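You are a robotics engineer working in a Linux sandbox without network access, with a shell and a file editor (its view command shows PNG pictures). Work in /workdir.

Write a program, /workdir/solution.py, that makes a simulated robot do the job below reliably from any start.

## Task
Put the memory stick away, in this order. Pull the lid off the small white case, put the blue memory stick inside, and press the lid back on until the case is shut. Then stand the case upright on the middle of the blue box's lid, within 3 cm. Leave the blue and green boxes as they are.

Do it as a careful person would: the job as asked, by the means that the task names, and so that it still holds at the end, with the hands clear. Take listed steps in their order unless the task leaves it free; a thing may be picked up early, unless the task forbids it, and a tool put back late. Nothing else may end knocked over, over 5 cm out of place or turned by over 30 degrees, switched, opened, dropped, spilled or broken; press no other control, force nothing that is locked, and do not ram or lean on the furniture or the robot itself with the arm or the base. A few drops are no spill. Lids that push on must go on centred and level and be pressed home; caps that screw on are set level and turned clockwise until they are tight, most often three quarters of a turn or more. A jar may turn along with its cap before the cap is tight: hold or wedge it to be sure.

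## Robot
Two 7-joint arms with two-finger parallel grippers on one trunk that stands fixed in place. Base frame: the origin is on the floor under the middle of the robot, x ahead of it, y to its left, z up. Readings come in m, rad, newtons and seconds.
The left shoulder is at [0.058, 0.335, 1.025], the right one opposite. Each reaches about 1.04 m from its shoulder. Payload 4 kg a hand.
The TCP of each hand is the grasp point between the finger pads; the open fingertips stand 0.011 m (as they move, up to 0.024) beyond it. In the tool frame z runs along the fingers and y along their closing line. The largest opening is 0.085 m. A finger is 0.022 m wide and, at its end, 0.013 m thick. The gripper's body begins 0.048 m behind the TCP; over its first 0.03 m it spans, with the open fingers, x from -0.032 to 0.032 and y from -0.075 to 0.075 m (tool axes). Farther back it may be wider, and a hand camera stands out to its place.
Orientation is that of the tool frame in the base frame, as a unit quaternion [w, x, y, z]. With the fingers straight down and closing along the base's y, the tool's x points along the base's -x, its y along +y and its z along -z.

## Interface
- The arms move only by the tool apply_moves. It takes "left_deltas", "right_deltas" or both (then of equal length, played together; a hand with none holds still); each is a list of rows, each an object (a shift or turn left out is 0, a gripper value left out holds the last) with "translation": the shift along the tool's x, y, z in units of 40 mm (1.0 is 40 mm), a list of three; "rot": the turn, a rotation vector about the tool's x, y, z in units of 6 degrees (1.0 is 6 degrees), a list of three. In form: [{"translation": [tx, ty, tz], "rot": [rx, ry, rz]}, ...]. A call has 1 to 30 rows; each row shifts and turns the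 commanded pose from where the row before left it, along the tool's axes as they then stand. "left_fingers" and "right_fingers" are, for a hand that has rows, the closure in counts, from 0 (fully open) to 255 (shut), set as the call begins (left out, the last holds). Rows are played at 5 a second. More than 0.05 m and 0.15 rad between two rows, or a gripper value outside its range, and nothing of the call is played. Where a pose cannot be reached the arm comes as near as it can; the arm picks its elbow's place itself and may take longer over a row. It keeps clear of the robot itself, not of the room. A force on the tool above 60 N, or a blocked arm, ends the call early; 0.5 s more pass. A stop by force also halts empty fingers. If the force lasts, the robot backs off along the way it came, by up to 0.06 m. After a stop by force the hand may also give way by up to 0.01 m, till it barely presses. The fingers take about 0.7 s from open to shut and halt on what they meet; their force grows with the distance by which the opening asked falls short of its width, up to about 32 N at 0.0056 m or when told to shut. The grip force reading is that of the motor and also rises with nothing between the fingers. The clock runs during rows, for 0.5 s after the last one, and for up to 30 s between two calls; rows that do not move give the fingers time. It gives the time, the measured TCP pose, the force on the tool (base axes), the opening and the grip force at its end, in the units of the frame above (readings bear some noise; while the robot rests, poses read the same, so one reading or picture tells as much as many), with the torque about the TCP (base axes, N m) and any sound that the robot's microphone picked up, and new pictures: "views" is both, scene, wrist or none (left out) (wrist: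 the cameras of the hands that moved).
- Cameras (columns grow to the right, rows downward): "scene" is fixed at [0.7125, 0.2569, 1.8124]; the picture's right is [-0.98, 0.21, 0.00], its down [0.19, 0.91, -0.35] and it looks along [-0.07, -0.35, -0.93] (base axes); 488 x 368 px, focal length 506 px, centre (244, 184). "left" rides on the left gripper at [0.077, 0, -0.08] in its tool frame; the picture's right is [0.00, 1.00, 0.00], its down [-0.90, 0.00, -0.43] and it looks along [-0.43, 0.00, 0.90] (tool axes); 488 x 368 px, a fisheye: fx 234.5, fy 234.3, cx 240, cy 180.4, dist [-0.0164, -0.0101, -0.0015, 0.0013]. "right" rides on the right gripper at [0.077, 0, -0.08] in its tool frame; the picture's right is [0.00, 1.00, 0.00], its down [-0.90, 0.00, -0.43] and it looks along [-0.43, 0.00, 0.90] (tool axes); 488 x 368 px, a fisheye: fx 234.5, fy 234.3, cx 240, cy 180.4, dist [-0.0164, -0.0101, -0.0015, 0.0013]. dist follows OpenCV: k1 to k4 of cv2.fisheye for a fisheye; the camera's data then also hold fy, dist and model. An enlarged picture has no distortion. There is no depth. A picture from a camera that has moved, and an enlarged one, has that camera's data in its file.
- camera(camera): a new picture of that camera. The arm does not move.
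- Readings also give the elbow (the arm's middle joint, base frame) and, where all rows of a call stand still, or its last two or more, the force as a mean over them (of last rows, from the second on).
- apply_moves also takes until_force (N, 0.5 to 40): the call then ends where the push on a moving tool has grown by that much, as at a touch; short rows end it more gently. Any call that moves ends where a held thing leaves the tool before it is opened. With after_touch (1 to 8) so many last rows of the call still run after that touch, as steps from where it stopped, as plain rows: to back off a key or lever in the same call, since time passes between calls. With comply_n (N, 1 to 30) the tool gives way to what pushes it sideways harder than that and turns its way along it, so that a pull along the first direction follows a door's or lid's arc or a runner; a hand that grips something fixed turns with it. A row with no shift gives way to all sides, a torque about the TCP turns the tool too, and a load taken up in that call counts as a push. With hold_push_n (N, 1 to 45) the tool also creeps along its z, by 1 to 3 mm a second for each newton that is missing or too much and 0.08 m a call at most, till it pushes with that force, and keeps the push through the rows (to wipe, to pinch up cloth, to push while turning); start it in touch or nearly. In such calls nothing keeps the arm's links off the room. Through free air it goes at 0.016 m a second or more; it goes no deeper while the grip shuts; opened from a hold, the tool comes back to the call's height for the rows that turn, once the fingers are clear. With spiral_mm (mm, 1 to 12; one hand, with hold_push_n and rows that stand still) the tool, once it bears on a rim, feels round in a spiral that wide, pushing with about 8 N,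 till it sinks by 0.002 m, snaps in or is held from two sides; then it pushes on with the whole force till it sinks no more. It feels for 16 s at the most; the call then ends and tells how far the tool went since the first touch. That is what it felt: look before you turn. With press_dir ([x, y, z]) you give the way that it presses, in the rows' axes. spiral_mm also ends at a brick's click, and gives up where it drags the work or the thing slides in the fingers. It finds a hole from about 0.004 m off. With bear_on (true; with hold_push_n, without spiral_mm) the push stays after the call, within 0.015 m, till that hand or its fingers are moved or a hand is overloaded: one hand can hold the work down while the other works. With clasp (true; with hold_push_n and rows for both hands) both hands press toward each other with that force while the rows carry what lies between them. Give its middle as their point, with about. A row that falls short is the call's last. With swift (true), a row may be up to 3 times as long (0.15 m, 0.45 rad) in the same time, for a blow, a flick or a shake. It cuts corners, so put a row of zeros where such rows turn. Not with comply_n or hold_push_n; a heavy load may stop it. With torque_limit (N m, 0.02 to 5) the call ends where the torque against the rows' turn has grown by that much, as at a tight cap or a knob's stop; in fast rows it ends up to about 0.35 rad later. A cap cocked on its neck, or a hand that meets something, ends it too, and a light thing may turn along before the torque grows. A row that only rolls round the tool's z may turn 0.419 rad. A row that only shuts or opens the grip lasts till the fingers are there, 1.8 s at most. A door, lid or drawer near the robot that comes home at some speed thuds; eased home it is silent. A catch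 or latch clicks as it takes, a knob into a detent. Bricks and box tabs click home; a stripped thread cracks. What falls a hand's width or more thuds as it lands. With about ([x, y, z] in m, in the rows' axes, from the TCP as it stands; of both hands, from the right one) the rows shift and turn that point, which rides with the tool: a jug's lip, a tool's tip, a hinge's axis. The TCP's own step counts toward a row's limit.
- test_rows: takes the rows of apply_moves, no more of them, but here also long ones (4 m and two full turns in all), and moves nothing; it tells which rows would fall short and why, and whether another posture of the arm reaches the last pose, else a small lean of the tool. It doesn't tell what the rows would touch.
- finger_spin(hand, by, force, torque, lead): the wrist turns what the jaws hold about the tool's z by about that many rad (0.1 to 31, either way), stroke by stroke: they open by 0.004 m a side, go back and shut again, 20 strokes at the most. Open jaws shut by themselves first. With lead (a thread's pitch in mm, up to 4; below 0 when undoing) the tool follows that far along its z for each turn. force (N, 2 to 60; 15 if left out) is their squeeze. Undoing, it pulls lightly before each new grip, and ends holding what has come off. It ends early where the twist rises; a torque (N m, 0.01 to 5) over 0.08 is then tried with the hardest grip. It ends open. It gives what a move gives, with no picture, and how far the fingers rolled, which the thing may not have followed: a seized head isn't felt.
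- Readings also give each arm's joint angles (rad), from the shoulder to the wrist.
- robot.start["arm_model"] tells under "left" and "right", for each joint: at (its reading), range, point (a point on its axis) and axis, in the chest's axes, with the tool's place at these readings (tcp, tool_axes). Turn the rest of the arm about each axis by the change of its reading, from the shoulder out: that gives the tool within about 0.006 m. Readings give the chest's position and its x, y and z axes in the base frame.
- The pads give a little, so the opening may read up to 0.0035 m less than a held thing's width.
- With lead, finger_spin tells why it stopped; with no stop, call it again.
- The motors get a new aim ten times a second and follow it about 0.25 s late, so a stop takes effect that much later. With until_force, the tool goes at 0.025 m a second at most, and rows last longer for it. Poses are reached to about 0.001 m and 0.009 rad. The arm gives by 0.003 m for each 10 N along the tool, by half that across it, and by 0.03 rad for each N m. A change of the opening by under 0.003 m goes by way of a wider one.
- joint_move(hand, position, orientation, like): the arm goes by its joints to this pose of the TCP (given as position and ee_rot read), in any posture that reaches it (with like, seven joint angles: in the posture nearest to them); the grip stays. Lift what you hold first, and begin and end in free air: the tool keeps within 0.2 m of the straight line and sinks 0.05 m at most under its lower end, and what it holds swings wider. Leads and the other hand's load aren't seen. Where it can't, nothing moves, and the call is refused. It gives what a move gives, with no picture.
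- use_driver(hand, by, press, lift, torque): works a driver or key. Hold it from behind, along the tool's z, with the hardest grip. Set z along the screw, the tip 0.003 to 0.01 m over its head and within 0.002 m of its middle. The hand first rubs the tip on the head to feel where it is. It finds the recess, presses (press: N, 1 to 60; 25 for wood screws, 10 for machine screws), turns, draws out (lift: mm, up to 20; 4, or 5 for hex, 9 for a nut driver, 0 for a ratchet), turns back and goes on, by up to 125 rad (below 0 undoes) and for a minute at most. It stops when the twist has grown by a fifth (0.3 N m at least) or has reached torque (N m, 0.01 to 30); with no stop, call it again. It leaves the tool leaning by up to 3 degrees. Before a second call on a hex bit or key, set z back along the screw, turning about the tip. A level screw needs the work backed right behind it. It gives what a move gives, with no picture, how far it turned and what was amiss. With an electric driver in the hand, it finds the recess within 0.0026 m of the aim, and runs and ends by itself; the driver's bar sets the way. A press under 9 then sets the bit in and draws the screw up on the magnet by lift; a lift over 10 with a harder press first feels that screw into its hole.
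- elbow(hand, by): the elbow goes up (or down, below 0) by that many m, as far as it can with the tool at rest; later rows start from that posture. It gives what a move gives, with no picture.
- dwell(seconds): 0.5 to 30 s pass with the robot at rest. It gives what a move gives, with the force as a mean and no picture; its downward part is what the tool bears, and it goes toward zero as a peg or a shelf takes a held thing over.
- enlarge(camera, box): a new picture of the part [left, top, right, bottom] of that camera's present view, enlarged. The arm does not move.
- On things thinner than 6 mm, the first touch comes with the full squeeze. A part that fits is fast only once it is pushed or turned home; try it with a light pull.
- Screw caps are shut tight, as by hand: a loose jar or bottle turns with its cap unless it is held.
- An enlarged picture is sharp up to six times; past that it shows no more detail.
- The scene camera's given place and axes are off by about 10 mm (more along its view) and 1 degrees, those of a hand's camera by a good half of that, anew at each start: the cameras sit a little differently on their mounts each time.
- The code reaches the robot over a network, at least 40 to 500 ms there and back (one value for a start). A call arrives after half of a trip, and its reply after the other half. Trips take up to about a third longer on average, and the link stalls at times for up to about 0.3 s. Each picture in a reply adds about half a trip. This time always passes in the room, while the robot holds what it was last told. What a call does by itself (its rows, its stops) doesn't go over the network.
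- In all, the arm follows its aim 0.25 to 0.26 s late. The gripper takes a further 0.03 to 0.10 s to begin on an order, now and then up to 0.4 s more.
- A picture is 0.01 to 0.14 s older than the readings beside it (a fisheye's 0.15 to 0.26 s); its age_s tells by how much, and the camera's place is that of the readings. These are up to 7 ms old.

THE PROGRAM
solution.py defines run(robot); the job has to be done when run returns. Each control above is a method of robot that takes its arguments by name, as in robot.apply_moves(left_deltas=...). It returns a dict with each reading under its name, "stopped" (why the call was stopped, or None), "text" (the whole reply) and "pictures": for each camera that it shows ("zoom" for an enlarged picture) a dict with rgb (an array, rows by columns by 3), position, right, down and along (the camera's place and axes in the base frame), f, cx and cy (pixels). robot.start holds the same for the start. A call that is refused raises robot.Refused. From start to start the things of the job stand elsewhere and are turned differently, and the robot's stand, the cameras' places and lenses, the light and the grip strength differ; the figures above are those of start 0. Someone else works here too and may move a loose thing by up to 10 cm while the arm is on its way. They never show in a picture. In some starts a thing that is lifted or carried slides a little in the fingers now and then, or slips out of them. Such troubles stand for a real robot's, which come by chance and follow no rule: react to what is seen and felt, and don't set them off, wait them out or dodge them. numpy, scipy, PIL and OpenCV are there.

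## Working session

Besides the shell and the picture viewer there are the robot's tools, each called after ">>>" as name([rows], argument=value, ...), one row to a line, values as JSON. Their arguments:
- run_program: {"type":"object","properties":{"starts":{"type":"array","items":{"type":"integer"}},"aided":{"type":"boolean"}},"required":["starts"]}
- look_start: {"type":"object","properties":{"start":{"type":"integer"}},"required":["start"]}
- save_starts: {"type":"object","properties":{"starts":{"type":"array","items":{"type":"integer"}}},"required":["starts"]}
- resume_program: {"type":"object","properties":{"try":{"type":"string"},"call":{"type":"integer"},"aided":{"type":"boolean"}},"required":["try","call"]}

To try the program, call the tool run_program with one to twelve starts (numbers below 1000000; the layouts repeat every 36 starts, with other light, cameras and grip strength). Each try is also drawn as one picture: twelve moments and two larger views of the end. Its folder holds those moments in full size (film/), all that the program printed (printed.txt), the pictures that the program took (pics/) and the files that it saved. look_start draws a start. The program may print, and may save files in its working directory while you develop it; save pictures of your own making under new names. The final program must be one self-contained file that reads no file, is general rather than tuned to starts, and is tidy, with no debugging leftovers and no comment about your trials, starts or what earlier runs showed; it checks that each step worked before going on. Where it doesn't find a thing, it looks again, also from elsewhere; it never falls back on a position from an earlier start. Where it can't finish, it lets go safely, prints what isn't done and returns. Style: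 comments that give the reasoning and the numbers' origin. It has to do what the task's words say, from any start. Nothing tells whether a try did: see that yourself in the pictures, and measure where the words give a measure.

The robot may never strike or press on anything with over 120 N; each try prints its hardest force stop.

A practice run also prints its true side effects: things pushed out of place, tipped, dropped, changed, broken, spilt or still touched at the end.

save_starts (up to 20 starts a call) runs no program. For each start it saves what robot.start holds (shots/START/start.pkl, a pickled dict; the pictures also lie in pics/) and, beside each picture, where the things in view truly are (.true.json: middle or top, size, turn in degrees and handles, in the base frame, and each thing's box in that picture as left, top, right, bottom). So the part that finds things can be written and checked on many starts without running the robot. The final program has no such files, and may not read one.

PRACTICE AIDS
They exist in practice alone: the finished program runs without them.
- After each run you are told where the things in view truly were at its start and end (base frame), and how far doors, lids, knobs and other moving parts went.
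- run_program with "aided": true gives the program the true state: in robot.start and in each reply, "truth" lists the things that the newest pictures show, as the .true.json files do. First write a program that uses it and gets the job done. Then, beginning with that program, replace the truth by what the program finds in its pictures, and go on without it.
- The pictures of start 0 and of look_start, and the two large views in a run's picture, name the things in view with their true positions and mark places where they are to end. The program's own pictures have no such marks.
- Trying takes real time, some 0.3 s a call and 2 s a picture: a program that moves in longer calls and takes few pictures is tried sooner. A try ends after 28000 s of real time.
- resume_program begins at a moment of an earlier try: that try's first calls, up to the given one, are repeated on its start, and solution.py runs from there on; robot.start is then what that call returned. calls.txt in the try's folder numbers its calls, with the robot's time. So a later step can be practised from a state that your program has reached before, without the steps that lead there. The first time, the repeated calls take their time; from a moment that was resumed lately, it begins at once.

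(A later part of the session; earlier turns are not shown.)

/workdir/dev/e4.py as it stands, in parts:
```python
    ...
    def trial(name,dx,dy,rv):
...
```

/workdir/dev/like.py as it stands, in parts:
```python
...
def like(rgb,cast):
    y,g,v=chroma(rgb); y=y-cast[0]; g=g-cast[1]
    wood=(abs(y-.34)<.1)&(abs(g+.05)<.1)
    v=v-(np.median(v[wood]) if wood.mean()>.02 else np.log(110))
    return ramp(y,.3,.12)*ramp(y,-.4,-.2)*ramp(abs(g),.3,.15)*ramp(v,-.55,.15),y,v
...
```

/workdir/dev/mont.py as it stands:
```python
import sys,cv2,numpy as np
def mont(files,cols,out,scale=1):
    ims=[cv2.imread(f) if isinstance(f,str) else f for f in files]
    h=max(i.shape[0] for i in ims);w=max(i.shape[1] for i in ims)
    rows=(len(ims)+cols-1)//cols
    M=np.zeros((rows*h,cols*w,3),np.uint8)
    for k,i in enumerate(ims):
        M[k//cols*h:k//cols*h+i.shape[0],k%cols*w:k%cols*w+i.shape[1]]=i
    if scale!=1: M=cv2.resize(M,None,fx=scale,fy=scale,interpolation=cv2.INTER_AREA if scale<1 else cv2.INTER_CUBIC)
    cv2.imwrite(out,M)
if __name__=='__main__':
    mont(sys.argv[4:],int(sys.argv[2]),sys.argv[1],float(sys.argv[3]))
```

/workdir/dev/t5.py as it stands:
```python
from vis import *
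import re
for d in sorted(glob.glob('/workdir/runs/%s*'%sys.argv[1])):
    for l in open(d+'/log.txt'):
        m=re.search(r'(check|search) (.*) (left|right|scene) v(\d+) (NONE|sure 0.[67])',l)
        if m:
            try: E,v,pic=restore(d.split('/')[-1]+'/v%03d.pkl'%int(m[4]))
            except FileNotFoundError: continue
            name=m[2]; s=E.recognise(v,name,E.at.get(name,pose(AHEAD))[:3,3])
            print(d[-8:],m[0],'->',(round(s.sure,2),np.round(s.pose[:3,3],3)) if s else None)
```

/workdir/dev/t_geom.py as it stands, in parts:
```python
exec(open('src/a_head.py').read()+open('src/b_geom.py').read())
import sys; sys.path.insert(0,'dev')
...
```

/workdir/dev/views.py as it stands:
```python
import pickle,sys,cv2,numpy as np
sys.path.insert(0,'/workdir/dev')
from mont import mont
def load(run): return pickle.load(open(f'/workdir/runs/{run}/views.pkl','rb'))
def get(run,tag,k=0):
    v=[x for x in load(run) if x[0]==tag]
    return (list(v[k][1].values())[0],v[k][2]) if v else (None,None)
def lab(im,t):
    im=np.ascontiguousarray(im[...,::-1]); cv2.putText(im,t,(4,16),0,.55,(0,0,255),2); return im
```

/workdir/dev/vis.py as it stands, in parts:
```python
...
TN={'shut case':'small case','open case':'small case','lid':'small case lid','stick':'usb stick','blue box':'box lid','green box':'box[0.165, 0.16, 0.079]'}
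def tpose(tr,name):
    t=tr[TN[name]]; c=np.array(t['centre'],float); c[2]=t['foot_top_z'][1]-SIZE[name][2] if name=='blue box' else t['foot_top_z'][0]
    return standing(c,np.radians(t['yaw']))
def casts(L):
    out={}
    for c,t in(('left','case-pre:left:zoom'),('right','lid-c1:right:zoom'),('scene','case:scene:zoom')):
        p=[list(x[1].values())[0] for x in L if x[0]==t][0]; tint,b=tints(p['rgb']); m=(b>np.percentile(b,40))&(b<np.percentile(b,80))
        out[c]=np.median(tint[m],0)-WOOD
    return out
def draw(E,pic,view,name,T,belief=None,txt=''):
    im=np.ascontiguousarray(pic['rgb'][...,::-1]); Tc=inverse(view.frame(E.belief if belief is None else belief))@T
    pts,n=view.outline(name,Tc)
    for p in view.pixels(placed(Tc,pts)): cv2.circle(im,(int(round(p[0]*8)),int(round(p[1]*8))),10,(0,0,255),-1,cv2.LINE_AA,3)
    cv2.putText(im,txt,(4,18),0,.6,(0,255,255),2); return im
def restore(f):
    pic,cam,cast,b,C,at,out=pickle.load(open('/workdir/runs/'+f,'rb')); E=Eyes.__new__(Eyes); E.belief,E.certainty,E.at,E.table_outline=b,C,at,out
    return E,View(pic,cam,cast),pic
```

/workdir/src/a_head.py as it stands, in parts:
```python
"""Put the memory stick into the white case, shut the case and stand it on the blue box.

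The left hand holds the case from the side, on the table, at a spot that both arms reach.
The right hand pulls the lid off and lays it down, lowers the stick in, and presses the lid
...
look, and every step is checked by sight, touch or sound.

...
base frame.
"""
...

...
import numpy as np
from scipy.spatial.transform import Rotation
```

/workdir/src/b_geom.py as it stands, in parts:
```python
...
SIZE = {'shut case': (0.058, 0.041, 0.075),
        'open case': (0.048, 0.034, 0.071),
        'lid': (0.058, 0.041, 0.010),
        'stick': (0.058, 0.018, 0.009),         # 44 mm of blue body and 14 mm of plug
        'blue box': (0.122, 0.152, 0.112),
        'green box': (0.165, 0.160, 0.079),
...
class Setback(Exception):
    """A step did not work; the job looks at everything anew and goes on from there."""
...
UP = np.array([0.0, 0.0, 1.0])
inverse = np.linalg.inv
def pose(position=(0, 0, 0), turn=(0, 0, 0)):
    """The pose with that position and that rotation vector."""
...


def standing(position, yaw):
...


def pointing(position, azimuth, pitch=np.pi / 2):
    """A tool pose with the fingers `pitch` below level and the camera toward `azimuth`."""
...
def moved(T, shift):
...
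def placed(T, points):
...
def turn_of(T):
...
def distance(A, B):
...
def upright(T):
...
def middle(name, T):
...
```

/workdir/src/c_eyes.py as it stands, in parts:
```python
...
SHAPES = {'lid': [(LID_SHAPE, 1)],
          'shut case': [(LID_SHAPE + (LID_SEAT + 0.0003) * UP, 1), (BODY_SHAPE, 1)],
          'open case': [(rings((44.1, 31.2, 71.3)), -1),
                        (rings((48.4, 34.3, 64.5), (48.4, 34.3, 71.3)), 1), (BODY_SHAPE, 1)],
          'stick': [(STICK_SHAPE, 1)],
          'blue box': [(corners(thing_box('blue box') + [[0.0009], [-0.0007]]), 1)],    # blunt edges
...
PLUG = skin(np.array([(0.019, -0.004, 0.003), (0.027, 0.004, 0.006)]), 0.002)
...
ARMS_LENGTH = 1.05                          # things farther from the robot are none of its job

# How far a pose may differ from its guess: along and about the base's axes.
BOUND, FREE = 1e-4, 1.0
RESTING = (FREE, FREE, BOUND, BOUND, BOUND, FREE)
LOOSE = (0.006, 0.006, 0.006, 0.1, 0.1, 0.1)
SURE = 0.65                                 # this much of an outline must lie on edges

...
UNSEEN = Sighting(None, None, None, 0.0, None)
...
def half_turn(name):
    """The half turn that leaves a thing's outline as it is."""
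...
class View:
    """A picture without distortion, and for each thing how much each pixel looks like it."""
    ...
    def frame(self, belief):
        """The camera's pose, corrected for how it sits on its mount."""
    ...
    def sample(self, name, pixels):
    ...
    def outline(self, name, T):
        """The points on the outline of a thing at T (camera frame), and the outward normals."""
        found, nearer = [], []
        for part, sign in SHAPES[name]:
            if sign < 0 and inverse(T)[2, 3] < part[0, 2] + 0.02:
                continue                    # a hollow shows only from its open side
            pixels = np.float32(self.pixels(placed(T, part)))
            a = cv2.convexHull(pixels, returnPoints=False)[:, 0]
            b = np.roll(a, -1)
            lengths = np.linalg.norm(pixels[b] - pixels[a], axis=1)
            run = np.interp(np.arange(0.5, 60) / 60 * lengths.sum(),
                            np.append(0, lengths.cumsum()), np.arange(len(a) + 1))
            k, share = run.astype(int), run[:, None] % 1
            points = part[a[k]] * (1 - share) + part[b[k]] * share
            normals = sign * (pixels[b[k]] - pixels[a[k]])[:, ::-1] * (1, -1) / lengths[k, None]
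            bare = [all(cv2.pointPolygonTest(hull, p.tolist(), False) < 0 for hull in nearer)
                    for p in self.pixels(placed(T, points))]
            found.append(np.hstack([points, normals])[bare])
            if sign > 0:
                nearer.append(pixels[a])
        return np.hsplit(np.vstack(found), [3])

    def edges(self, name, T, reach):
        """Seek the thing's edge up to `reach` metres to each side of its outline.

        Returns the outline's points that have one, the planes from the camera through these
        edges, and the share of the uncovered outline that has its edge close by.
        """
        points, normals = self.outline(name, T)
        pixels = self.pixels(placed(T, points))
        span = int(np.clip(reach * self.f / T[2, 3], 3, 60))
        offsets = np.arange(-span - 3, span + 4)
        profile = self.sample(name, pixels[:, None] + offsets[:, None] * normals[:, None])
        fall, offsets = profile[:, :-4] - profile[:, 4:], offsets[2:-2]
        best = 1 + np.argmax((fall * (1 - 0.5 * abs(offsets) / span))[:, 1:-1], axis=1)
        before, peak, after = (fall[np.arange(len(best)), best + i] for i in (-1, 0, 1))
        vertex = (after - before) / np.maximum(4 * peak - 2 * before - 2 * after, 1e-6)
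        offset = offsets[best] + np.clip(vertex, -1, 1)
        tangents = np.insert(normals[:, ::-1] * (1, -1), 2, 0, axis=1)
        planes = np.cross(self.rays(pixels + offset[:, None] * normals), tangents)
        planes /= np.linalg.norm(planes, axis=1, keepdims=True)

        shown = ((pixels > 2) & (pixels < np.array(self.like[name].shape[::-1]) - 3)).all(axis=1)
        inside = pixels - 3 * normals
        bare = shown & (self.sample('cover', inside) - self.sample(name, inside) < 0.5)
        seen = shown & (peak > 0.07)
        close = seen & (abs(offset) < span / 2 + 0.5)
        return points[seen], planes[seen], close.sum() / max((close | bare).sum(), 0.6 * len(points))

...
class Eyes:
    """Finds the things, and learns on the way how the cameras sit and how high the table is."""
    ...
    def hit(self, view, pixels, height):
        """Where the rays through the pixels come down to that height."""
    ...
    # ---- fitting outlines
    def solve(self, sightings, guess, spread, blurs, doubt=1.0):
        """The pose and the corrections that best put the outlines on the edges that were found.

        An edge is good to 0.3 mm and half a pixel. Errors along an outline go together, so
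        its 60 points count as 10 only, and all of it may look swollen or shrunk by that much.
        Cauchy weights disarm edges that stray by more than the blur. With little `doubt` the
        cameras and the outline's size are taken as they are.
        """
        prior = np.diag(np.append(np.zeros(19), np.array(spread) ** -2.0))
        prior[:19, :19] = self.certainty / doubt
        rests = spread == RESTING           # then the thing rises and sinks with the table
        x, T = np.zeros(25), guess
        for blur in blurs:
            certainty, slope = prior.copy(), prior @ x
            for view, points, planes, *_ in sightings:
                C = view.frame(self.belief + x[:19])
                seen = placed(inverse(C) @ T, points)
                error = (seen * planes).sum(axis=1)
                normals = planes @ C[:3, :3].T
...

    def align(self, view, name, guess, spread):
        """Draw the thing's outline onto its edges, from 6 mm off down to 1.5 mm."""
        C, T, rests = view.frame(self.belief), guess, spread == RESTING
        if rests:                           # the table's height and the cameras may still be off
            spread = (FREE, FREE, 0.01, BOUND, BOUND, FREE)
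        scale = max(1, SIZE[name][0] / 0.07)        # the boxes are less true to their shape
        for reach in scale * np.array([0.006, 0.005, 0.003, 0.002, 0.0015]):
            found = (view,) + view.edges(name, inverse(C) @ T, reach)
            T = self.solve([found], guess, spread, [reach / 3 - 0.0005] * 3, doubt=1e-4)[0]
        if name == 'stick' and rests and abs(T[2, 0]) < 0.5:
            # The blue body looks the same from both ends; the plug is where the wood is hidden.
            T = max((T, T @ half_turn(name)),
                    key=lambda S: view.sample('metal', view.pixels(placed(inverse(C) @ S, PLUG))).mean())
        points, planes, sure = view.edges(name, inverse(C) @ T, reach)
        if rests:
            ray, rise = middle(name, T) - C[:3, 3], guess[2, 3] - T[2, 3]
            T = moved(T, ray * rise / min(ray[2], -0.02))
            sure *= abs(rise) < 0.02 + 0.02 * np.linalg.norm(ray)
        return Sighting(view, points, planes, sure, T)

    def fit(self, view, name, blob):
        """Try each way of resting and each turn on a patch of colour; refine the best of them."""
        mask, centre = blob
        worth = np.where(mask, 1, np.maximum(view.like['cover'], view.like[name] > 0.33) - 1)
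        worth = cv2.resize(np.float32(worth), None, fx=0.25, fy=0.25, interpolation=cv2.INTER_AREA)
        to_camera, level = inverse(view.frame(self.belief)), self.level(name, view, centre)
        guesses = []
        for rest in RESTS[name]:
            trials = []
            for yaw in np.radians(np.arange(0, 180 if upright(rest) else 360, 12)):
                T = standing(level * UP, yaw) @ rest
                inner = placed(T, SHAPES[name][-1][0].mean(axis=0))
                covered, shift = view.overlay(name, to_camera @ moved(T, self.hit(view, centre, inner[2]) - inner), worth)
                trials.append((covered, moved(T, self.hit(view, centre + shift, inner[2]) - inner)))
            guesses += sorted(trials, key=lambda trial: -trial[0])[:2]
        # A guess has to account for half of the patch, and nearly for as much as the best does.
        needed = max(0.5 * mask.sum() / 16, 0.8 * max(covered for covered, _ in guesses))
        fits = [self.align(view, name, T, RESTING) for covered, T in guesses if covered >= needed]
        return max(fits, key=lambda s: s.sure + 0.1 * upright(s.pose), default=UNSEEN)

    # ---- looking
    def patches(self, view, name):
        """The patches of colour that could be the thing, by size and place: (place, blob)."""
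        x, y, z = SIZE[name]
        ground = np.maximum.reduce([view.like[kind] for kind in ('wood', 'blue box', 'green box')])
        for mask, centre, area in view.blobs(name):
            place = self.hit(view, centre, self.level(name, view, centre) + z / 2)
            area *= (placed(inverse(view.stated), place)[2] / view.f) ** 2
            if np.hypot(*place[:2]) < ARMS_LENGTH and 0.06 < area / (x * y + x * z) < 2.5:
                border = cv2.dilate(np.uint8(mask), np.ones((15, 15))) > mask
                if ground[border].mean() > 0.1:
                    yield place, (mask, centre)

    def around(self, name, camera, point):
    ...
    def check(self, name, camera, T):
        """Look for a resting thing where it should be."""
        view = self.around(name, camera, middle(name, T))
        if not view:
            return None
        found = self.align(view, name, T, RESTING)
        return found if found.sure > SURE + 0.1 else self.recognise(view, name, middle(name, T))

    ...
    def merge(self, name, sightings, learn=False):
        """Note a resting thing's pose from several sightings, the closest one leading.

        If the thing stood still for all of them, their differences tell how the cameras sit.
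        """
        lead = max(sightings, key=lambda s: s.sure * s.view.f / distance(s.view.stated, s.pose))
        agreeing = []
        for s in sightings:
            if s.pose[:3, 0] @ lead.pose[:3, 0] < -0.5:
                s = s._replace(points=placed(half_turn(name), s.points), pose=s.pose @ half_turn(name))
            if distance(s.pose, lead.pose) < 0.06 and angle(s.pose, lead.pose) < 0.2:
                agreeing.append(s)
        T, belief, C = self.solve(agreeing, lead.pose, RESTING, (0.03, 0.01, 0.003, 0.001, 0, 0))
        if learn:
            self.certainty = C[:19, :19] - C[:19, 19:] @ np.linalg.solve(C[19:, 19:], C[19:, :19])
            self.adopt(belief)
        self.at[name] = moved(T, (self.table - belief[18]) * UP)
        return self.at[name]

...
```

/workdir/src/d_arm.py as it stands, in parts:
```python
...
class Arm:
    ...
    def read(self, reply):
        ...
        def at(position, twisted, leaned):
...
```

View /workdir/start0/pics/000_scene.png

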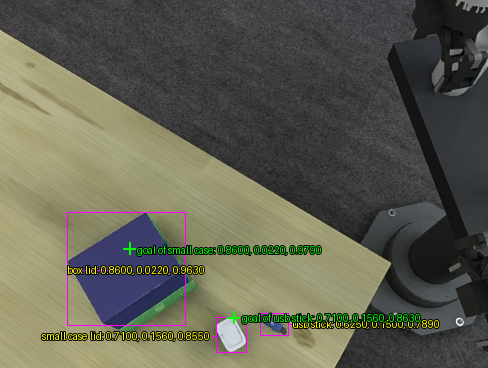

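```bash
cd /workdir/dev && python t5.py 013; cat ../runs/013_start4/log.txt; python mont.py m1.png 3 0.8 ../runs/013_start0/v022.jpg ../runs/013_start4/v024.jpg ../runs/013_start5/v024.jpg ../runs/013_start5/v023.jpg ../runs/013_start5/v027.jpg ../runs/013_start5/v022.jpg
```

```text
3_start0 check shut case right v11 NONE -> None
3_start0 check green box left v18 NONE -> None
3_start0 check shut case left v22 NONE -> (np.float64(0.69), array([0.714, 0.141, 0.774]))
3_start0 search shut case left v24 NONE -> None
3_start1 check shut case right v11 NONE -> None
3_start1 check green box left v18 NONE -> None
_start12 check blue box left v3 NONE -> None
_start12 check shut case right v10 NONE -> None
_start12 search green box scene v16 NONE -> None
_start12 search green box left v19 NONE -> None
_start17 check blue box left v3 sure 0.6 -> (np.float64(0.69), array([ 0.872, -0.047,  0.859]))
_start17 check shut case right v10 NONE -> None
_start17 search green box scene v15 NONE -> None
_start17 search green box left v17 NONE -> None
_start19 check blue box left v3 NONE -> None
_start19 check shut case right v10 NONE -> None
_start19 check green box left v17 NONE -> None
3_start4 check shut case left v10 NONE -> (np.float64(0.85), array([0.68 , 0.115, 0.77 ]))
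3_start4 check shut case right v11 NONE -> None
3_start4 search green box scene v17 sure 0.7 -> (np.float64(0.75), array([ 0.833, -0.042,  0.77 ]))
3_start4 check shut case left v20 NONE -> (np.float64(0.76), array([0.684, 0.122, 0.77 ]))
3_start4 search shut case left v22 NONE -> (np.float64(0.76), array([0.684, 0.122, 0.77 ]))
3_start4 check shut case left v24 NONE -> None
3_start4 search shut case left v26 NONE -> None
3_start5 check shut case right v10 NONE -> None
3_start5 check shut case left v19 NONE -> (np.float64(0.79), array([0.709, 0.154, 0.788]))
3_start5 search shut case left v22 sure 0.6 -> (np.float64(0.68), array([0.919, 0.363, 0.805]))
3_start5 check shut case scene v23 NONE -> None
3_start5 check shut case left v24 NONE -> None
3_start5 search shut case left v26 NONE -> None
3_start5 check shut case scene v27 NONE -> None
3_start7 check green box left v17 sure 0.6 -> (np.float64(0.69), array([ 0.832, -0.037,  0.779]))
[3 0s]    search blue box scene v2 sure 1.00 [ 0.827 -0.015] z0.866 yaw 113 tilt 0 ERR [ 3.  -0.9  1.6] 0.3 (true tilt 0)
[5 0s]    check blue box left v3 sure 0.98 [ 0.826 -0.018] z0.853 yaw 113 tilt 0 ERR [  1.6  -4.1 -11.2] 0.1 (true tilt 0)
[7 0s]    check blue box right v4 sure 0.98 [ 0.831 -0.023] z0.855 yaw 112 tilt 0 ERR [ 6.9 -9.2 -9.4] -0.6 (true tilt 0)
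[7 0s]  MERGE blue box 3 [ 0.828 -0.02 ] z0.855 yaw 113 tilt 0 ERR [ 3.5 -6.  -8.9] -0.2 (true tilt 0) table 0.7695 [-1  1 10 -6  2  5  0  1 -2 -4  0  1  1 -1 -2  2  3 -4]
[12 0s]    search shut case scene v9 sure 0.85 [0.677 0.113] z0.770 yaw 107 tilt 0 ERR [  1.6  -8.  -14.7] 0.3 (true tilt 0)
[13 0s]    check shut case left v10 NONE
[14 0s]    check shut case right v11 NONE
[14 0s]  MERGE shut case 1 [0.677 0.113] z0.770 yaw 107 tilt 0 ERR [  1.5  -8.  -14.5] 0.3 (true tilt 0) table 0.7698 [ 1  2 11 -4  0  6 -1  1 -2 -5  0  2  0 -1 -2  2  3 -4]
[16 0s]    search stick scene v13 sure 1.00 [ 0.449 -0.074] z0.770 yaw -102 tilt 0 ERR [ -4.1 -25.4 -14.7] 179.9 (true tilt 0)
[17 0s]    check stick left v14 sure 0.93 [ 0.453 -0.064] z0.770 yaw 77 tilt 0 ERR [  0.4 -14.8 -14.4] -0.5 (true tilt 0)
[18 0s]    check stick right v15 sure 0.97 [ 0.455 -0.056] z0.770 yaw 78 tilt 0 ERR [  2.3  -6.8 -14. ] -0.2 (true tilt 0)
[18 0s]  MERGE stick 3 [ 0.454 -0.059] z0.770 yaw 78 tilt 0 ERR [  1.  -10.1 -14. ] -0.2 (true tilt 0) 
[20 0s]    search green box scene v17 sure 0.72 [ 0.833 -0.042] z0.770 yaw 113 tilt 0
[21 0s]    check green box left v18 sure 0.78 [ 0.838 -0.039] z0.769 yaw 23 tilt 0
[22 0s]    check green box right v19 sure 0.95 [ 0.838 -0.039] z0.772 yaw 112 tilt 0
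[22 0s]  MERGE green box 3 [ 0.836 -0.041] z0.772 yaw 113 tilt 0 
[22 0s] button [ 0.217  0.211 -0.   ]
[25 16s]    check shut case left v20 NONE
[27 16s]    search shut case left v22 NONE
[28 16s]    check shut case scene v23 sure 0.85 [0.677 0.113] z0.770 yaw 107 tilt 0 ERR [  1.8  -8.3 -14.3] 0.3 (true tilt 0)
[28 16s]  MERGE shut case 1 [0.677 0.113] z0.770 yaw 107 tilt 0 ERR [  1.8  -8.3 -14.1] 0.3 (true tilt 0) table 0.7699 [ 1  3 11 -2 -1  7 -1  1 -2 -5 -1  2  0 -1 -2  2  3 -3]
[32 25s]    check shut case left v24 NONE
[34 25s]    search shut case left v26 NONE
[35 25s]    check shut case scene v27 sure 1.00 [0.677 0.112] z0.770 yaw 107 tilt 0 ERR [  1.9  -8.6 -14.2] 0.3 (true tilt 0)
[35 25s]  MERGE shut case 1 [0.677 0.112] z0.770 yaw 107 tilt 0 ERR [  1.9  -8.6 -14.2] 0.3 (true tilt 0) table 0.7699 [ 2  4 10 -2 -2  7 -1  1 -2 -5 -1  2  0 -1 -2  2  3 -3]
[35 25s] sd [5.6 5.3 7.9 4.8 5.3 7.6 3.5 3.6 6.3 6.3 6.3 6.8 3.5 3.5 6.3 6.1 6.  6.3
 5.9]
[35 25s] cpu 6
```

View /workdir/dev/m1.png

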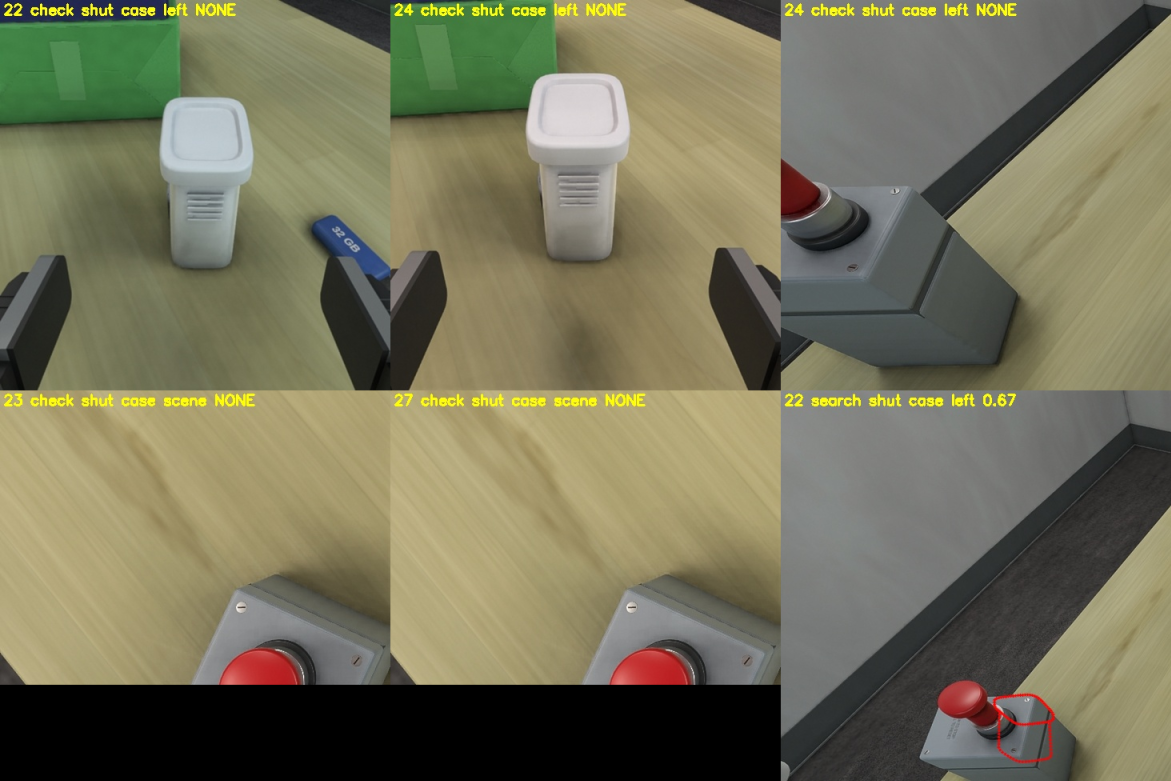

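```bash
cd /workdir/dev && cat > t6.py <<'EOF'
from vis import *
ims=[]
for f in sys.argv[2:]:
    E,v,pic=restore(f); name=sys.argv[1]
    print(f,np.round(E.belief*1000))
    ims.append(cv2.cvtColor(np.uint8(255*v.like[name]),8))
    ims.append(cv2.cvtColor(np.uint8(255*v.like['cover']),8))
    P=list(E.patches(v,name)); print([(np.round(p,3),b[1],b[0].sum()) for p,b in P])
    for place,blob in P[:1]:
        for n in (WHITE if name in WHITE else [name])[:2]:
            s=E.fit(v,n,blob); print(n,s.sure,None if s.pose is None else (s.pose[:3,3],s.pose[2,2]))
            if s.pose is not None:
                T,b,_=E.solve([s],s.pose,(.03,.03,.03,.1,.1,.1),[.003,.001,0,0],1e-4); print('   free',T[:3,3],np.degrees(np.arccos(T[2,2])))
                ims.append(draw(E,pic,v,n,T,txt='%s %.2f'%(n,s.sure)))
mont(ims,4,'m1.png',.7)
EOF
python t6.py 'shut case' 013_start0/v022.pkl 013_start4/v024.pkl 013_start4/v020.pkl
```

```text
013_start0/v022.pkl [  1. -10.  21.  13.   3.  13.   0.  -6.  -5.  -6.   0.  -8.   1.   2.
   1.  -1.   0.   2. 774.]
[(array([0.715, 0.131, 0.812]), array([256.87362444, 218.27224763]), np.int64(19901))]
shut case 0.6914893617021277 (array([0.71405734, 0.14123072, 0.77434266]), np.float64(0.9999999999998131))
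   free [0.71123502 0.15196135 0.7843216 ] 0.49176815368086596
open case 0.432258064516129 (array([0.7160474 , 0.13644498, 0.77434266]), np.float64(0.9999999999998612))
   free [0.7112409  0.15282442 0.78972198] 0.6881100361752297
013_start4/v024.pkl [  1.   3.  11.  -2.  -1.   7.  -1.   1.  -2.  -5.  -1.   2.   0.  -1.
  -2.   2.   3.  -3. 770.]
[(array([0.689, 0.087, 0.807]), array([236.0721245, 194.6089412]), np.int64(23196))]
shut case 0.39603960396039606 (array([0.69052133, 0.08995741, 0.76992811]), np.float64(0.9999999999999347))
   free [0.68813386 0.09802448 0.7750803 ] 0.7926098715726132
open case 0.27044025157232704 (array([0.69463508, 0.07400831, 0.76992811]), np.float64(0.9999999999998942))
   free [0.69370507 0.07828527 0.77327223] 0.7344731523658383
013_start4/v020.pkl [  1.   2.  11.  -4.  -0.   6.  -1.   1.  -2.  -5.  -0.   2.   0.  -1.
  -2.   2.   3.  -4. 770.]
[(array([0.692, 0.12 , 0.807]), array([217.19576971, 214.55486829]), np.int64(23119))]
shut case 0.7625 (array([0.68434394, 0.12171038, 0.7697646 ]), np.float64(0.99999999999998))
   free [0.68051368 0.12267314 0.7843154 ] 0.3803515083070505
open case 0.44594594594594594 (array([0.68446985, 0.12153326, 0.7697646 ]), np.float64(0.9999999999996843))
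   free [0.6801007  0.1228447  0.78659633] 0.5901929438512474
```

View /workdir/dev/m1.png

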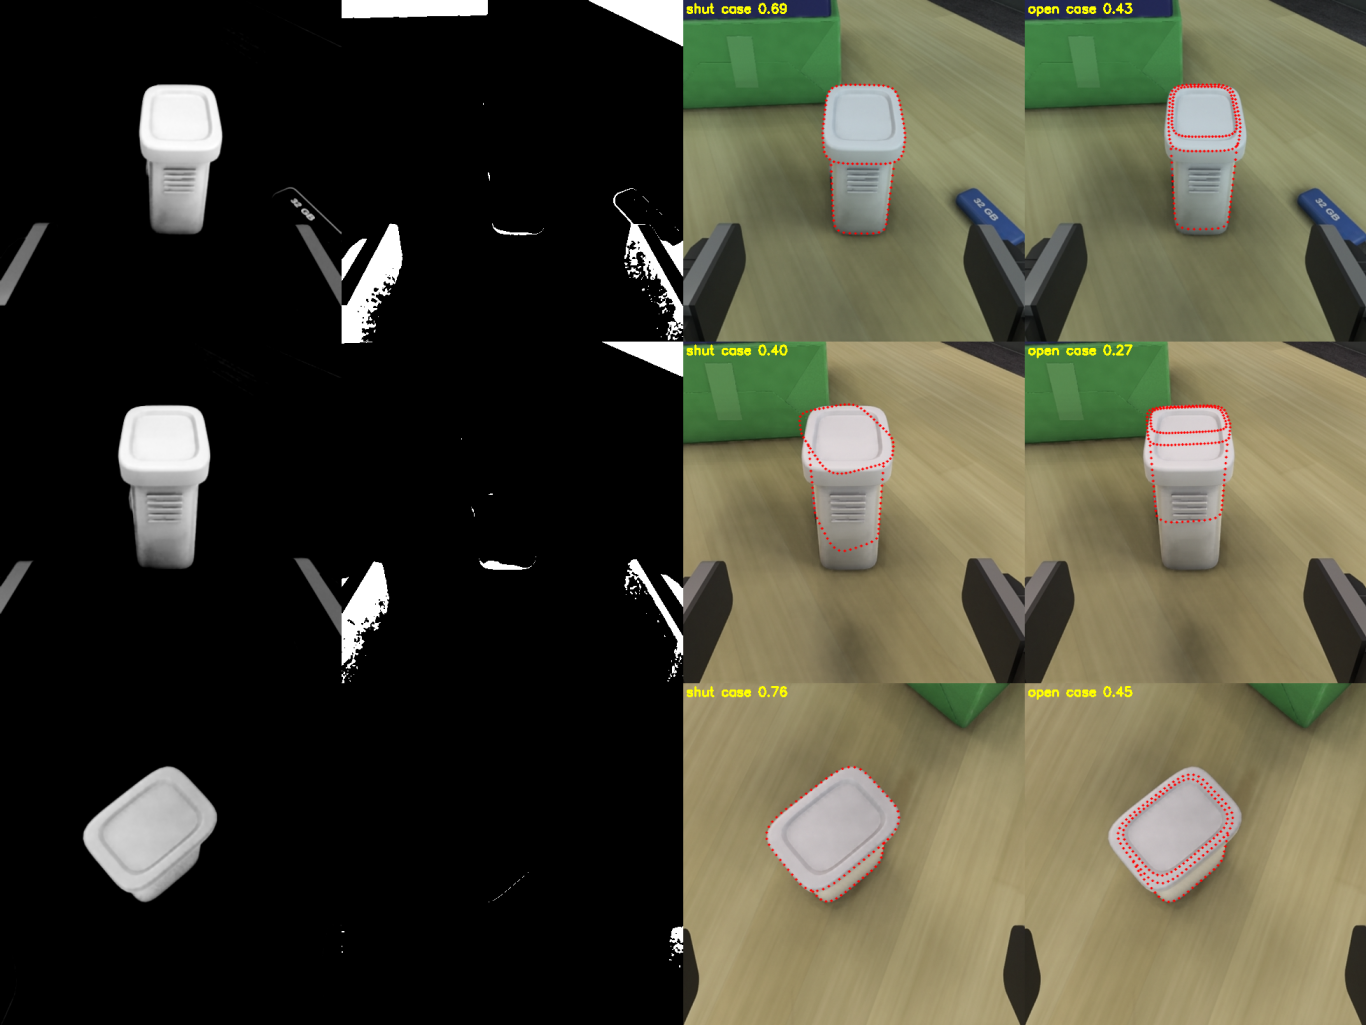

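```bash
cd /workdir && python - <<'EOF'
s=open('src/c_eyes.py').read()
def rep(a,b):
    global s
    assert s.count(a)==1,(s.count(a),a)
    s=s.replace(a,b)
rep("""# How far a pose may differ from its guess: along and about the base's axes.
BOUND, FREE = 1e-4, 1.0
RESTING = (FREE, FREE, BOUND, BOUND, BOUND, FREE)
LOOSE = (0.006, 0.006, 0.006, 0.1, 0.1, 0.1)
SURE = 0.65 ""","""# How far a pose may differ from its guess, along and about the base's axes or, for a thing
# between the pads, the tool's: there it can slide along x and z and turn about y.
BOUND, FREE = 1e-4, 1.0
RESTING = (FREE, FREE, BOUND, BOUND, BOUND, FREE)
HELD = (0.006, 0.002, 0.003, 0.01, 0.1, 0.02)
SURE = 0.72 """)
rep('''        """The points on the outline of a thing at T (camera frame), and the outward normals."""
        found, nearer = [], []
        for part, sign in SHAPES[name]:
            if sign < 0 and inverse(T)[2, 3] < part[0, 2] + 0.02:
                continue                    # a hollow shows only from its open side
            pixels = np.float32(self.pixels(placed(T, part)))
''','''        """The points on the outline of a thing at T (camera frame), and the outward normals.

        The third result marks the points that have another part of the thing behind them.
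        """
        found, nearer = [], []
        hulls = [cv2.convexHull(np.float32(self.pixels(placed(T, part)))) for part, sign in SHAPES[name] if sign > 0]
        for part, sign in SHAPES[name]:
            if sign < 0 and inverse(T)[2, 3] < part[0, 2] + 0.02:
                continue                    # a hollow shows only from its open side
            pixels = np.float32(self.pixels(placed(T, part)))
''')
rep('''            bare = [all(cv2.pointPolygonTest(hull, p.tolist(), False) < 0 for hull in nearer)
                    for p in self.pixels(placed(T, points))]
            found.append(np.hstack([points, normals])[bare])
            if sign > 0:
                nearer.append(pixels[a])
        return np.hsplit(np.vstack(found), [3])
''','''            within = np.array([[cv2.pointPolygonTest(hull, p.tolist(), False) >= 0 for hull in hulls]
                               for p in self.pixels(placed(T, points))])
            behind = within[:, solids + (sign > 0):].any(axis=1)
            found.append(np.column_stack([points, normals, behind])[~within[:, :solids].any(axis=1)])
            solids += sign > 0
        found = np.vstack(found)
        return found[:, :3], found[:, 3:5], found[:, 5] > 0
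''')
rep("found, nearer = [], []\n","found, solids = [], 0\n")
rep("""        edges, and the share of the uncovered outline that has its edge close by.
        \"\"\"
        points, normals = self.outline(name, T)""","""        edges, and the share of the outline that has its edge close by. Edges need not show
        where something covers them, or where white lies on white.
        \"\"\"
        points, normals, inner = self.outline(name, T)""")
rep("""        bare = shown & (self.sample('cover', inside) - self.sample(name, inside) < 0.5)""","""        bare = shown & ~inner & (self.sample('cover', inside) - self.sample(name, inside) < 0.5)""")
rep("max((close | bare).sum(), 0.6 * len(points))","max((close | bare).sum(), 0.6 * (~inner).sum())")
rep("def solve(self, sightings, guess, spread, blurs, doubt=1.0):","def solve(self, sightings, guess, spread, blurs, doubt=1.0, axes=np.eye(3)):")
rep("""        prior = np.diag(np.append(np.zeros(19), np.array(spread) ** -2.0))
        prior[:19, :19] = self.certainty / doubt
""","""        freedom = np.kron(np.eye(2), axes) / spread
        prior = block_diag(self.certainty / doubt, freedom @ freedom.T)
""")
rep("def align(self, view, name, guess, spread):","def align(self, view, name, guess, spread=RESTING, axes=np.eye(3)):")
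rep("[reach / 3 - 0.0005] * 3, doubt=1e-4)[0]","[reach / 3 - 0.0005] * 3, 1e-4, axes)[0]")
rep("""            # The blue body looks the same from both ends; the plug is where the wood is hidden.
            T = max((T, T @ half_turn(name)),
                    key=lambda S: view.sample('metal', view.pixels(placed(inverse(C) @ S, PLUG))).mean())
""","""            T = max((T, T @ half_turn(name)), key=lambda S: self.plug_shows(view, S))
""")
rep("""    def fit(self, view, name, blob):
        \"\"\"Try each way of resting and each turn on a patch of colour; refine the best of them.\"\"\"""","""    def plug_shows(self, view, T):
        \"\"\"The stick's blue body looks the same from both ends; the plug is where no wood shows.\"\"\"
        return view.sample('metal', view.pixels(placed(inverse(view.frame(self.belief)) @ T, PLUG))).mean()

    def fit(self, view, name, blob):
        \"\"\"Try each way of resting and each turn on a patch of colour; refine the best of them.

        The thing is also tried nearer and farther, as the cameras may be 0.015 m off that way.
        \"\"\"""")
rep("""            for yaw in np.radians(np.arange(0, 180 if upright(rest) else 360, 12)):
                T = standing(level * UP, yaw) @ rest
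""","""            yaws = np.radians(np.arange(0, 180 if upright(rest) else 360, 12))
            for yaw, rise in itertools.product(yaws, (0, -0.012, 0.012)):
                T = standing((level + rise) * UP, yaw) @ rest
""")
rep("""                trials.append((covered, moved(T, self.hit(view, centre + shift, inner[2]) - inner)))
            guesses += sorted(trials, key=lambda trial: -trial[0])[:2]
""","""                trials.append((covered, moved(T, self.hit(view, centre + shift, inner[2]) - inner), rise))
            guesses += sorted(trials, key=lambda trial: -trial[0])[:3]
""")
rep("""0.8 * max(covered for covered, _ in guesses))
        fits = [self.align(view, name, T, RESTING) for covered, T in guesses if covered >= needed]
        return max(fits, key=lambda s: s.sure + 0.1 * upright(s.pose), default=UNSEEN)
""","""0.8 * max(guess[0] for guess in guesses))
        fits = [self.align(view, name, T, rise=rise) for covered, T, rise in guesses if covered >= needed]
        return max(fits, default=UNSEEN, key=lambda s: s.sure + 0.1 * (
            upright(s.pose) + (name == 'stick' and self.plug_shows(view, s.pose))))
""")
rep("def align(self, view, name, guess, spread=RESTING, axes=np.eye(3)):","def align(self, view, name, guess, spread=RESTING, axes=np.eye(3), rise=0.0):")
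rep("""            ray, rise = middle(name, T) - C[:3, 3], guess[2, 3] - T[2, 3]
            T = moved(T, ray * rise / min(ray[2], -0.02))
""","""            ray, rise = middle(name, T) - C[:3, 3], T[2, 3] - guess[2, 3] + rise
            T = moved(T, ray * rise / max(-ray[2], 0.02))
""")
rep("""            if np.hypot(*place[:2]) < ARMS_LENGTH and 0.06 < area / (x * y + x * z) < 2.5:""","""            if name in WHITE and 'button' in self.at and distance(pose(place), self.at['button']) < 0.11:
                continue                    # the button's box is light grey
            if np.hypot(*place[:2]) < ARMS_LENGTH and 0.06 < area / (x * y + x * z) < 2.5:""")
rep("""        found = self.align(view, name, T, RESTING)
        return found if""","""        found = self.align(view, name, T)
        return found if""")
rep("""        if learn:
            self.certainty =""","""        change = belief - self.belief
        if change @ self.certainty @ change > 6 ** 2:      # no camera is that far off: the thing moved
            T, belief, C = self.solve([lead], lead.pose, RESTING, (0.003, 0.001, 0, 0))
        elif learn:
            self.certainty =""")
s=s.rstrip('\n')+'''

    def glimpse(self, name, camera, T):
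        """Measure a thing in that camera's hand, where it may have slid from T. None if unseen."""
        view, tool = self.around(name, camera, middle(name, T)), self.arms[camera].pose
        best = UNSEEN
        for x, z, turn in itertools.product((0, -0.009, 0.009), (0, -0.009, 0.009), (0, -0.3, 0.3)):
            if view and best.sure < 0.9:
                guess = tool @ pose((x, 0, z), (0, turn, 0)) @ inverse(tool) @ T
                found = self.align(view, name, guess, HELD, tool[:3, :3])
                best = found if found.sure > best.sure + 0.05 else best
        return best if best.sure > SURE else None

    def stick_inside(self, camera):
        """Whether blue as large as a quarter of the stick's end shows within the open case's rim."""
        found = self.check('open case', camera, self.at['open case'])
        if not found:
            raise Setback('the inside of the case is not to be seen')
        view, hollow = found.view, SHAPES['open case'][0][0]
        seen = placed(inverse(view.frame(self.belief)) @ found.pose, hollow)
        rim = cv2.fillConvexPoly(np.zeros_like(view.like['stick']), np.int32(view.pixels(seen)), 1)
        area = (rim * view.like['stick']).sum() * (seen[:, 2].mean() / view.f) ** 2
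        return area > SIZE['stick'][1] * SIZE['stick'][2] / 4
'''
open('src/c_eyes.py','w').write(s)
s=open('src/a_head.py').read()
s=s.replace("from scipy.spatial","from scipy.linalg import block_diag\nfrom scipy.spatial")
open('src/a_head.py','w').write(s)
s=open('dev/vis.py').read()
s=s.replace("pts,n=view.outline(name,Tc)","pts=view.outline(name,Tc)[0]")
open('dev/vis.py','w').write(s)
EOF
cd dev && time python t5.py 013; python - <<'EOF'
from vis import *
L=load('010_start1'); print([x[0] for x in L if 'zoom' in x[0]])
m=pickle.load(open('mounts.pkl','rb')); print(list(m.items())[0])
EOF
```

```text
3_start0 check shut case right v11 NONE -> None
3_start0 check green box left v18 NONE -> None
3_start0 check shut case left v22 NONE -> (np.float64(1.0), array([0.714, 0.142, 0.774]))
3_start0 search shut case left v24 NONE -> (np.float64(1.0), array([0.713, 0.142, 0.774]))
3_start1 check shut case right v11 NONE -> (np.float64(0.74), array([0.687, 0.126, 0.783]))
3_start1 check green box left v18 NONE -> None
_start12 check blue box left v3 NONE -> None
_start12 check shut case right v10 NONE -> None
_start12 search green box scene v16 NONE -> None
_start12 search green box left v19 NONE -> None
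_start17 check blue box left v3 sure 0.6 -> (np.float64(0.72), array([ 0.873, -0.045,  0.859]))
_start17 check shut case right v10 NONE -> None
_start17 search green box scene v15 NONE -> None
_start17 search green box left v17 NONE -> None
_start19 check blue box left v3 NONE -> None
_start19 check shut case right v10 NONE -> None
_start19 check green box left v17 NONE -> None
3_start4 check shut case left v10 NONE -> (np.float64(0.98), array([0.68 , 0.115, 0.77 ]))
3_start4 check shut case right v11 NONE -> None
3_start4 search green box scene v17 sure 0.7 -> (np.float64(0.75), array([ 0.831, -0.038,  0.77 ]))
3_start4 check shut case left v20 NONE -> (np.float64(0.99), array([0.684, 0.122, 0.77 ]))
3_start4 search shut case left v22 NONE -> (np.float64(0.99), array([0.684, 0.122, 0.77 ]))
3_start4 check shut case left v24 NONE -> (np.float64(0.97), array([0.685, 0.101, 0.77 ]))
3_start4 search shut case left v26 NONE -> None
3_start5 check shut case right v10 NONE -> None
3_start5 check shut case left v19 NONE -> (np.float64(1.0), array([0.709, 0.154, 0.788]))
3_start5 search shut case left v22 sure 0.6 -> None
3_start5 check shut case scene v23 NONE -> None
3_start5 check shut case left v24 NONE -> None
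3_start5 search shut case left v26 NONE -> (np.float64(0.89), array([0.707, 0.155, 0.788]))
3_start5 check shut case scene v27 NONE -> None
3_start7 check green box left v17 sure 0.6 -> None
['blue:scene:zoom', 'case:scene:zoom', 'stick:scene:zoom', 'case-far:left:zoom', 'stick-far:right:zoom', 'case-pre:left:zoom', 'case-held:left:zoom', 'case-set:left:zoom', 'case-set:scene:zoom', 'lid-c1:right:zoom', 'lid-c2:right:zoom', 'lid-gripped:right:zoom', 'lid-gripped:left:zoom', 'lid-off:right:zoom', 'lid-laid:right:zoom', 'case-open:left:zoom', 'stick:scene:zoom', 'stick-pre:right:zoom', 'stick-held:right:zoom', 'stick-above:right:zoom', 'stick-above:left:zoom', 'case-filled:right:zoom', 'stick-in:scene:zoom', 'case-filled:right:zoom', 'lid-pre:right:zoom', 'lid-above:right:zoom', 'lid-above:left:zoom', 'lid-shut:left:zoom', 'lid-shut:right:zoom', 'blue:scene:zoom', 'blue:right:zoom', 'blue-above:left:zoom', 'blue-above:scene:zoom', 'case-above:left:zoom', 'case-done:left:zoom']
('009_start6', array([ 0.0048109 , -0.0113506 , -0.01512111, -0.01922642,  0.00419405,
       -0.01585842, -0.0051327 ,  0.00213613, -0.003137  ,  0.00263277,
        0.01398927, -0.00273019,  0.00295854,  0.00221155,  0.00548264,
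        0.00775486, -0.002576  , -0.01251017,  0.785     ]))
real	0m29.172s
user	0m25.284s
sys	0m0.511s
```

```bash
cd /workdir/dev && cat > t7.py <<'EOF'
from vis import *
import types,time
M=pickle.load(open('mounts.pkl','rb'))
MOUNT=pose((0.077,0,-0.08)); a=np.arcsin(.43); MOUNT[:3,:3]=np.column_stack([(0,1,0),(-np.cos(a),0,-np.sin(a)),(-np.sin(a),0,np.cos(a))])
ims=[]
tests=[t.split('/') for t in sys.argv[1].split(',')]
for run,b in M.items():
    L=load(run); cs=casts(L); out=run[4:].ljust(8)
    E=Eyes.__new__(Eyes); E.belief=b; E.certainty=np.eye(19)*1e5; E.at={}
    for tag,name in tests:
        v=[x for x in L if x[0].startswith(tag) and x[0].endswith('zoom')]
        if not v: continue
        t,p,tr=v[-1]; cam=t.split(':')[1]; pic=p['zoom']; view=View(pic,cam,cs[cam]); tool=view.stated@inverse(MOUNT)
        E.around=lambda *a:view; E.arms={cam:types.SimpleNamespace(pose=tool)}
        t=tr[TN[name]]
        if name=='open case':
            E.at[name]=tpose(tr,name)
            try: r=E.stick_inside(cam)
            except Setback: r='unseen'
            s=E.check(name,cam,E.at[name]); out+=' | inside %s'%r
            if s: out+=' %.2f %s'%(s.sure,np.round((s.pose-E.at[name])[:2,3]*1000,1))
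        else:
            if name=='stick':
                T=tool@inverse(pointing((-.021,0,.0245),np.pi))
            else: T=tpose(tr,name)
            T=moved(T,np.array(t['centre'])-placed(T,UP*{'shut case':.0355}.get(name,SIZE[name][2]/2)))
            sh=np.random.default_rng(len(ims)).normal(size=3)*float(sys.argv[2])
            t0=time.time(); s=E.glimpse(name,cam,tool@pose((sh[0]*.005,0,sh[1]*.002),(0,sh[2]*.05,0))@inverse(tool)@T)
            if s: out+=' | %.2f %s %s'%(s.sure,np.round(tool[:3,:3].T@(middle(name,s.pose)-middle(name,T))*1000,1),np.round(np.degrees(tool[:3,:3].T@turn_of(s.pose@inverse(T))),1))
            else: out+=' | NONE'
        ims.append(draw(E,pic,view,name,s.pose if s else T,txt=run[4:]+' %.2f'%(s.sure if s else 0)))
    print(out)
mont(ims[:20],5,'m1.png',.6)
EOF
python t7.py 'lid-off:right/lid,lid-above:right/lid' 1; python t7.py 'case-filled:right/open case,case-open:left/open case' 1;  python t7.py 'stick-held/stick,stick-above:right/stick,case-above:left/shut case' 1
```

```text
start6   | 0.96 [ 0.4 -0.1  0.6] [-0.  -0.7 -0.2] | 0.88 [0.  0.3 1.2] [-0.  -1.4 -0.2]
start0   | 0.93 [-0.3 -0.6  0.5] [-0.1 -0.3 -0.2]
start1   | 0.92 [ 0.1 -0.8 -1. ] [-0.   0.6  0.2] | 0.94 [ 0.1 -0.5  0.5] [-0.   0.5 -0.1]
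start11  | 1.00 [-0.7  0.3  0.9] [-0.  -1.  -0.2]
start12  | 0.88 [-1.6  0.4  2.6] [-0.  -4.8 -0. ] | 0.83 [-1.1  0.3  1.4] [-0.  -0.4 -0.1]
start15  | 0.98 [-0.   0.5  0.1] [ 0.  -0.6 -0.1]
start17  | 0.96 [-1.1 -0.1  1.4] [ 0.  -1.6 -0. ]
start19  | 1.00 [-0.6 -0.1  1.2] [-0.  -1.2 -0.2]
start24  | 1.00 [-0.2  0.5  0.9] [ 0.  -1.4 -0.2] | 0.89 [-0.3  0.7  1.3] [ 0.  -2.2 -0.1]
start27  | 0.96 [ 1.8  0.  -2.7] [ 0.   1.7 -0.1]
start32  | 0.84 [-0.8  0.6  0.5] [-0.  -1.6  0.1]
start35  | 0.85 [-0.3 -0.1  0.8] [-0.  -0.9 -0. ] | 0.96 [ 1.1  0.2 -1.9] [-0.   2.1  0. ]
start4   | 0.96 [-0.3 -0.4  1. ] [-0.  -1.1  0.1] | 0.92 [-2.6 -0.4 -0.8] [-0.   6.4  0.1]
start6   | inside True 1.00 [-0.5 -0.3] | inside False 0.84 [-0.2 -0.2]
start0   | inside False 0.79 [  3.5 -10. ]
start1   | inside False 1.00 [0.4 0. ] | inside False 0.85 [0.2 0.1]
start11  | inside False 0.84 [0. 0.]
start6   | 0.93 [ 2.1  0.6 -2.6] [ 0.   1.9 -0.1] | 1.00 [ 1.8 -0.8 -0.5] [-0.  -1.  -0.2] | 0.87 [ 0.9 -0.3  0.5] [-0.  -4.8  0. ]
start0  
start1   | 0.84 [-10.4   0.8  -2.3] [  0.  -12.3   0.4] | NONE | 1.00 [-0.3  0.7 -0.4] [ 0.1 -2.   0.3]
start11 
start12  | 1.00 [ 6.3  0.  -6.1] [-0.   7.5  0.1] | 0.98 [ 1.5 -0.9 -0.1] [-0.  -0.7  0.1] | 0.89 [ 0.4 -0.3 -0.2] [-0.  -5.7 -0.3]
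start15 
start17 
start19 
start24  | NONE | 1.00 [ 0.3  0.2 -0.2] [ 0.1 -0.7  0. ]
start27 
start32  | 1.00 [ 5.1  0.3 -5.4] [ 0.   4.5 -0.1]
start35  | 1.00 [ 3.3  0.  -5.8] [ 0.   5.  -0.2] | 0.95 [ 3.3  0.5 -3.5] [-0.   4.3  0.2] | 1.00 [ 0.   0.4 -0.3] [-0.   7.2  0.3]
start4   | 0.98 [ 0.2  0.1 -0.9] [ 0.   1.3 -0.7] | 1.00 [-0.7  0.5  1.7] [-0.   5.3 -0.4] | 0.92 [-0.4  0.2  0.6] [-0.  11.4  0.1]Traceback (most recent call last):
  File "/workdir/dev/t7.py", line 31, in <module>
    ims.append(draw(E,pic,view,name,s.pose if s else T,txt=run[4:]+' %.2f'%(s.sure if s else 0)))
                                                     ^
NameError: name 'T' is not defined. Did you mean: 't'?
```

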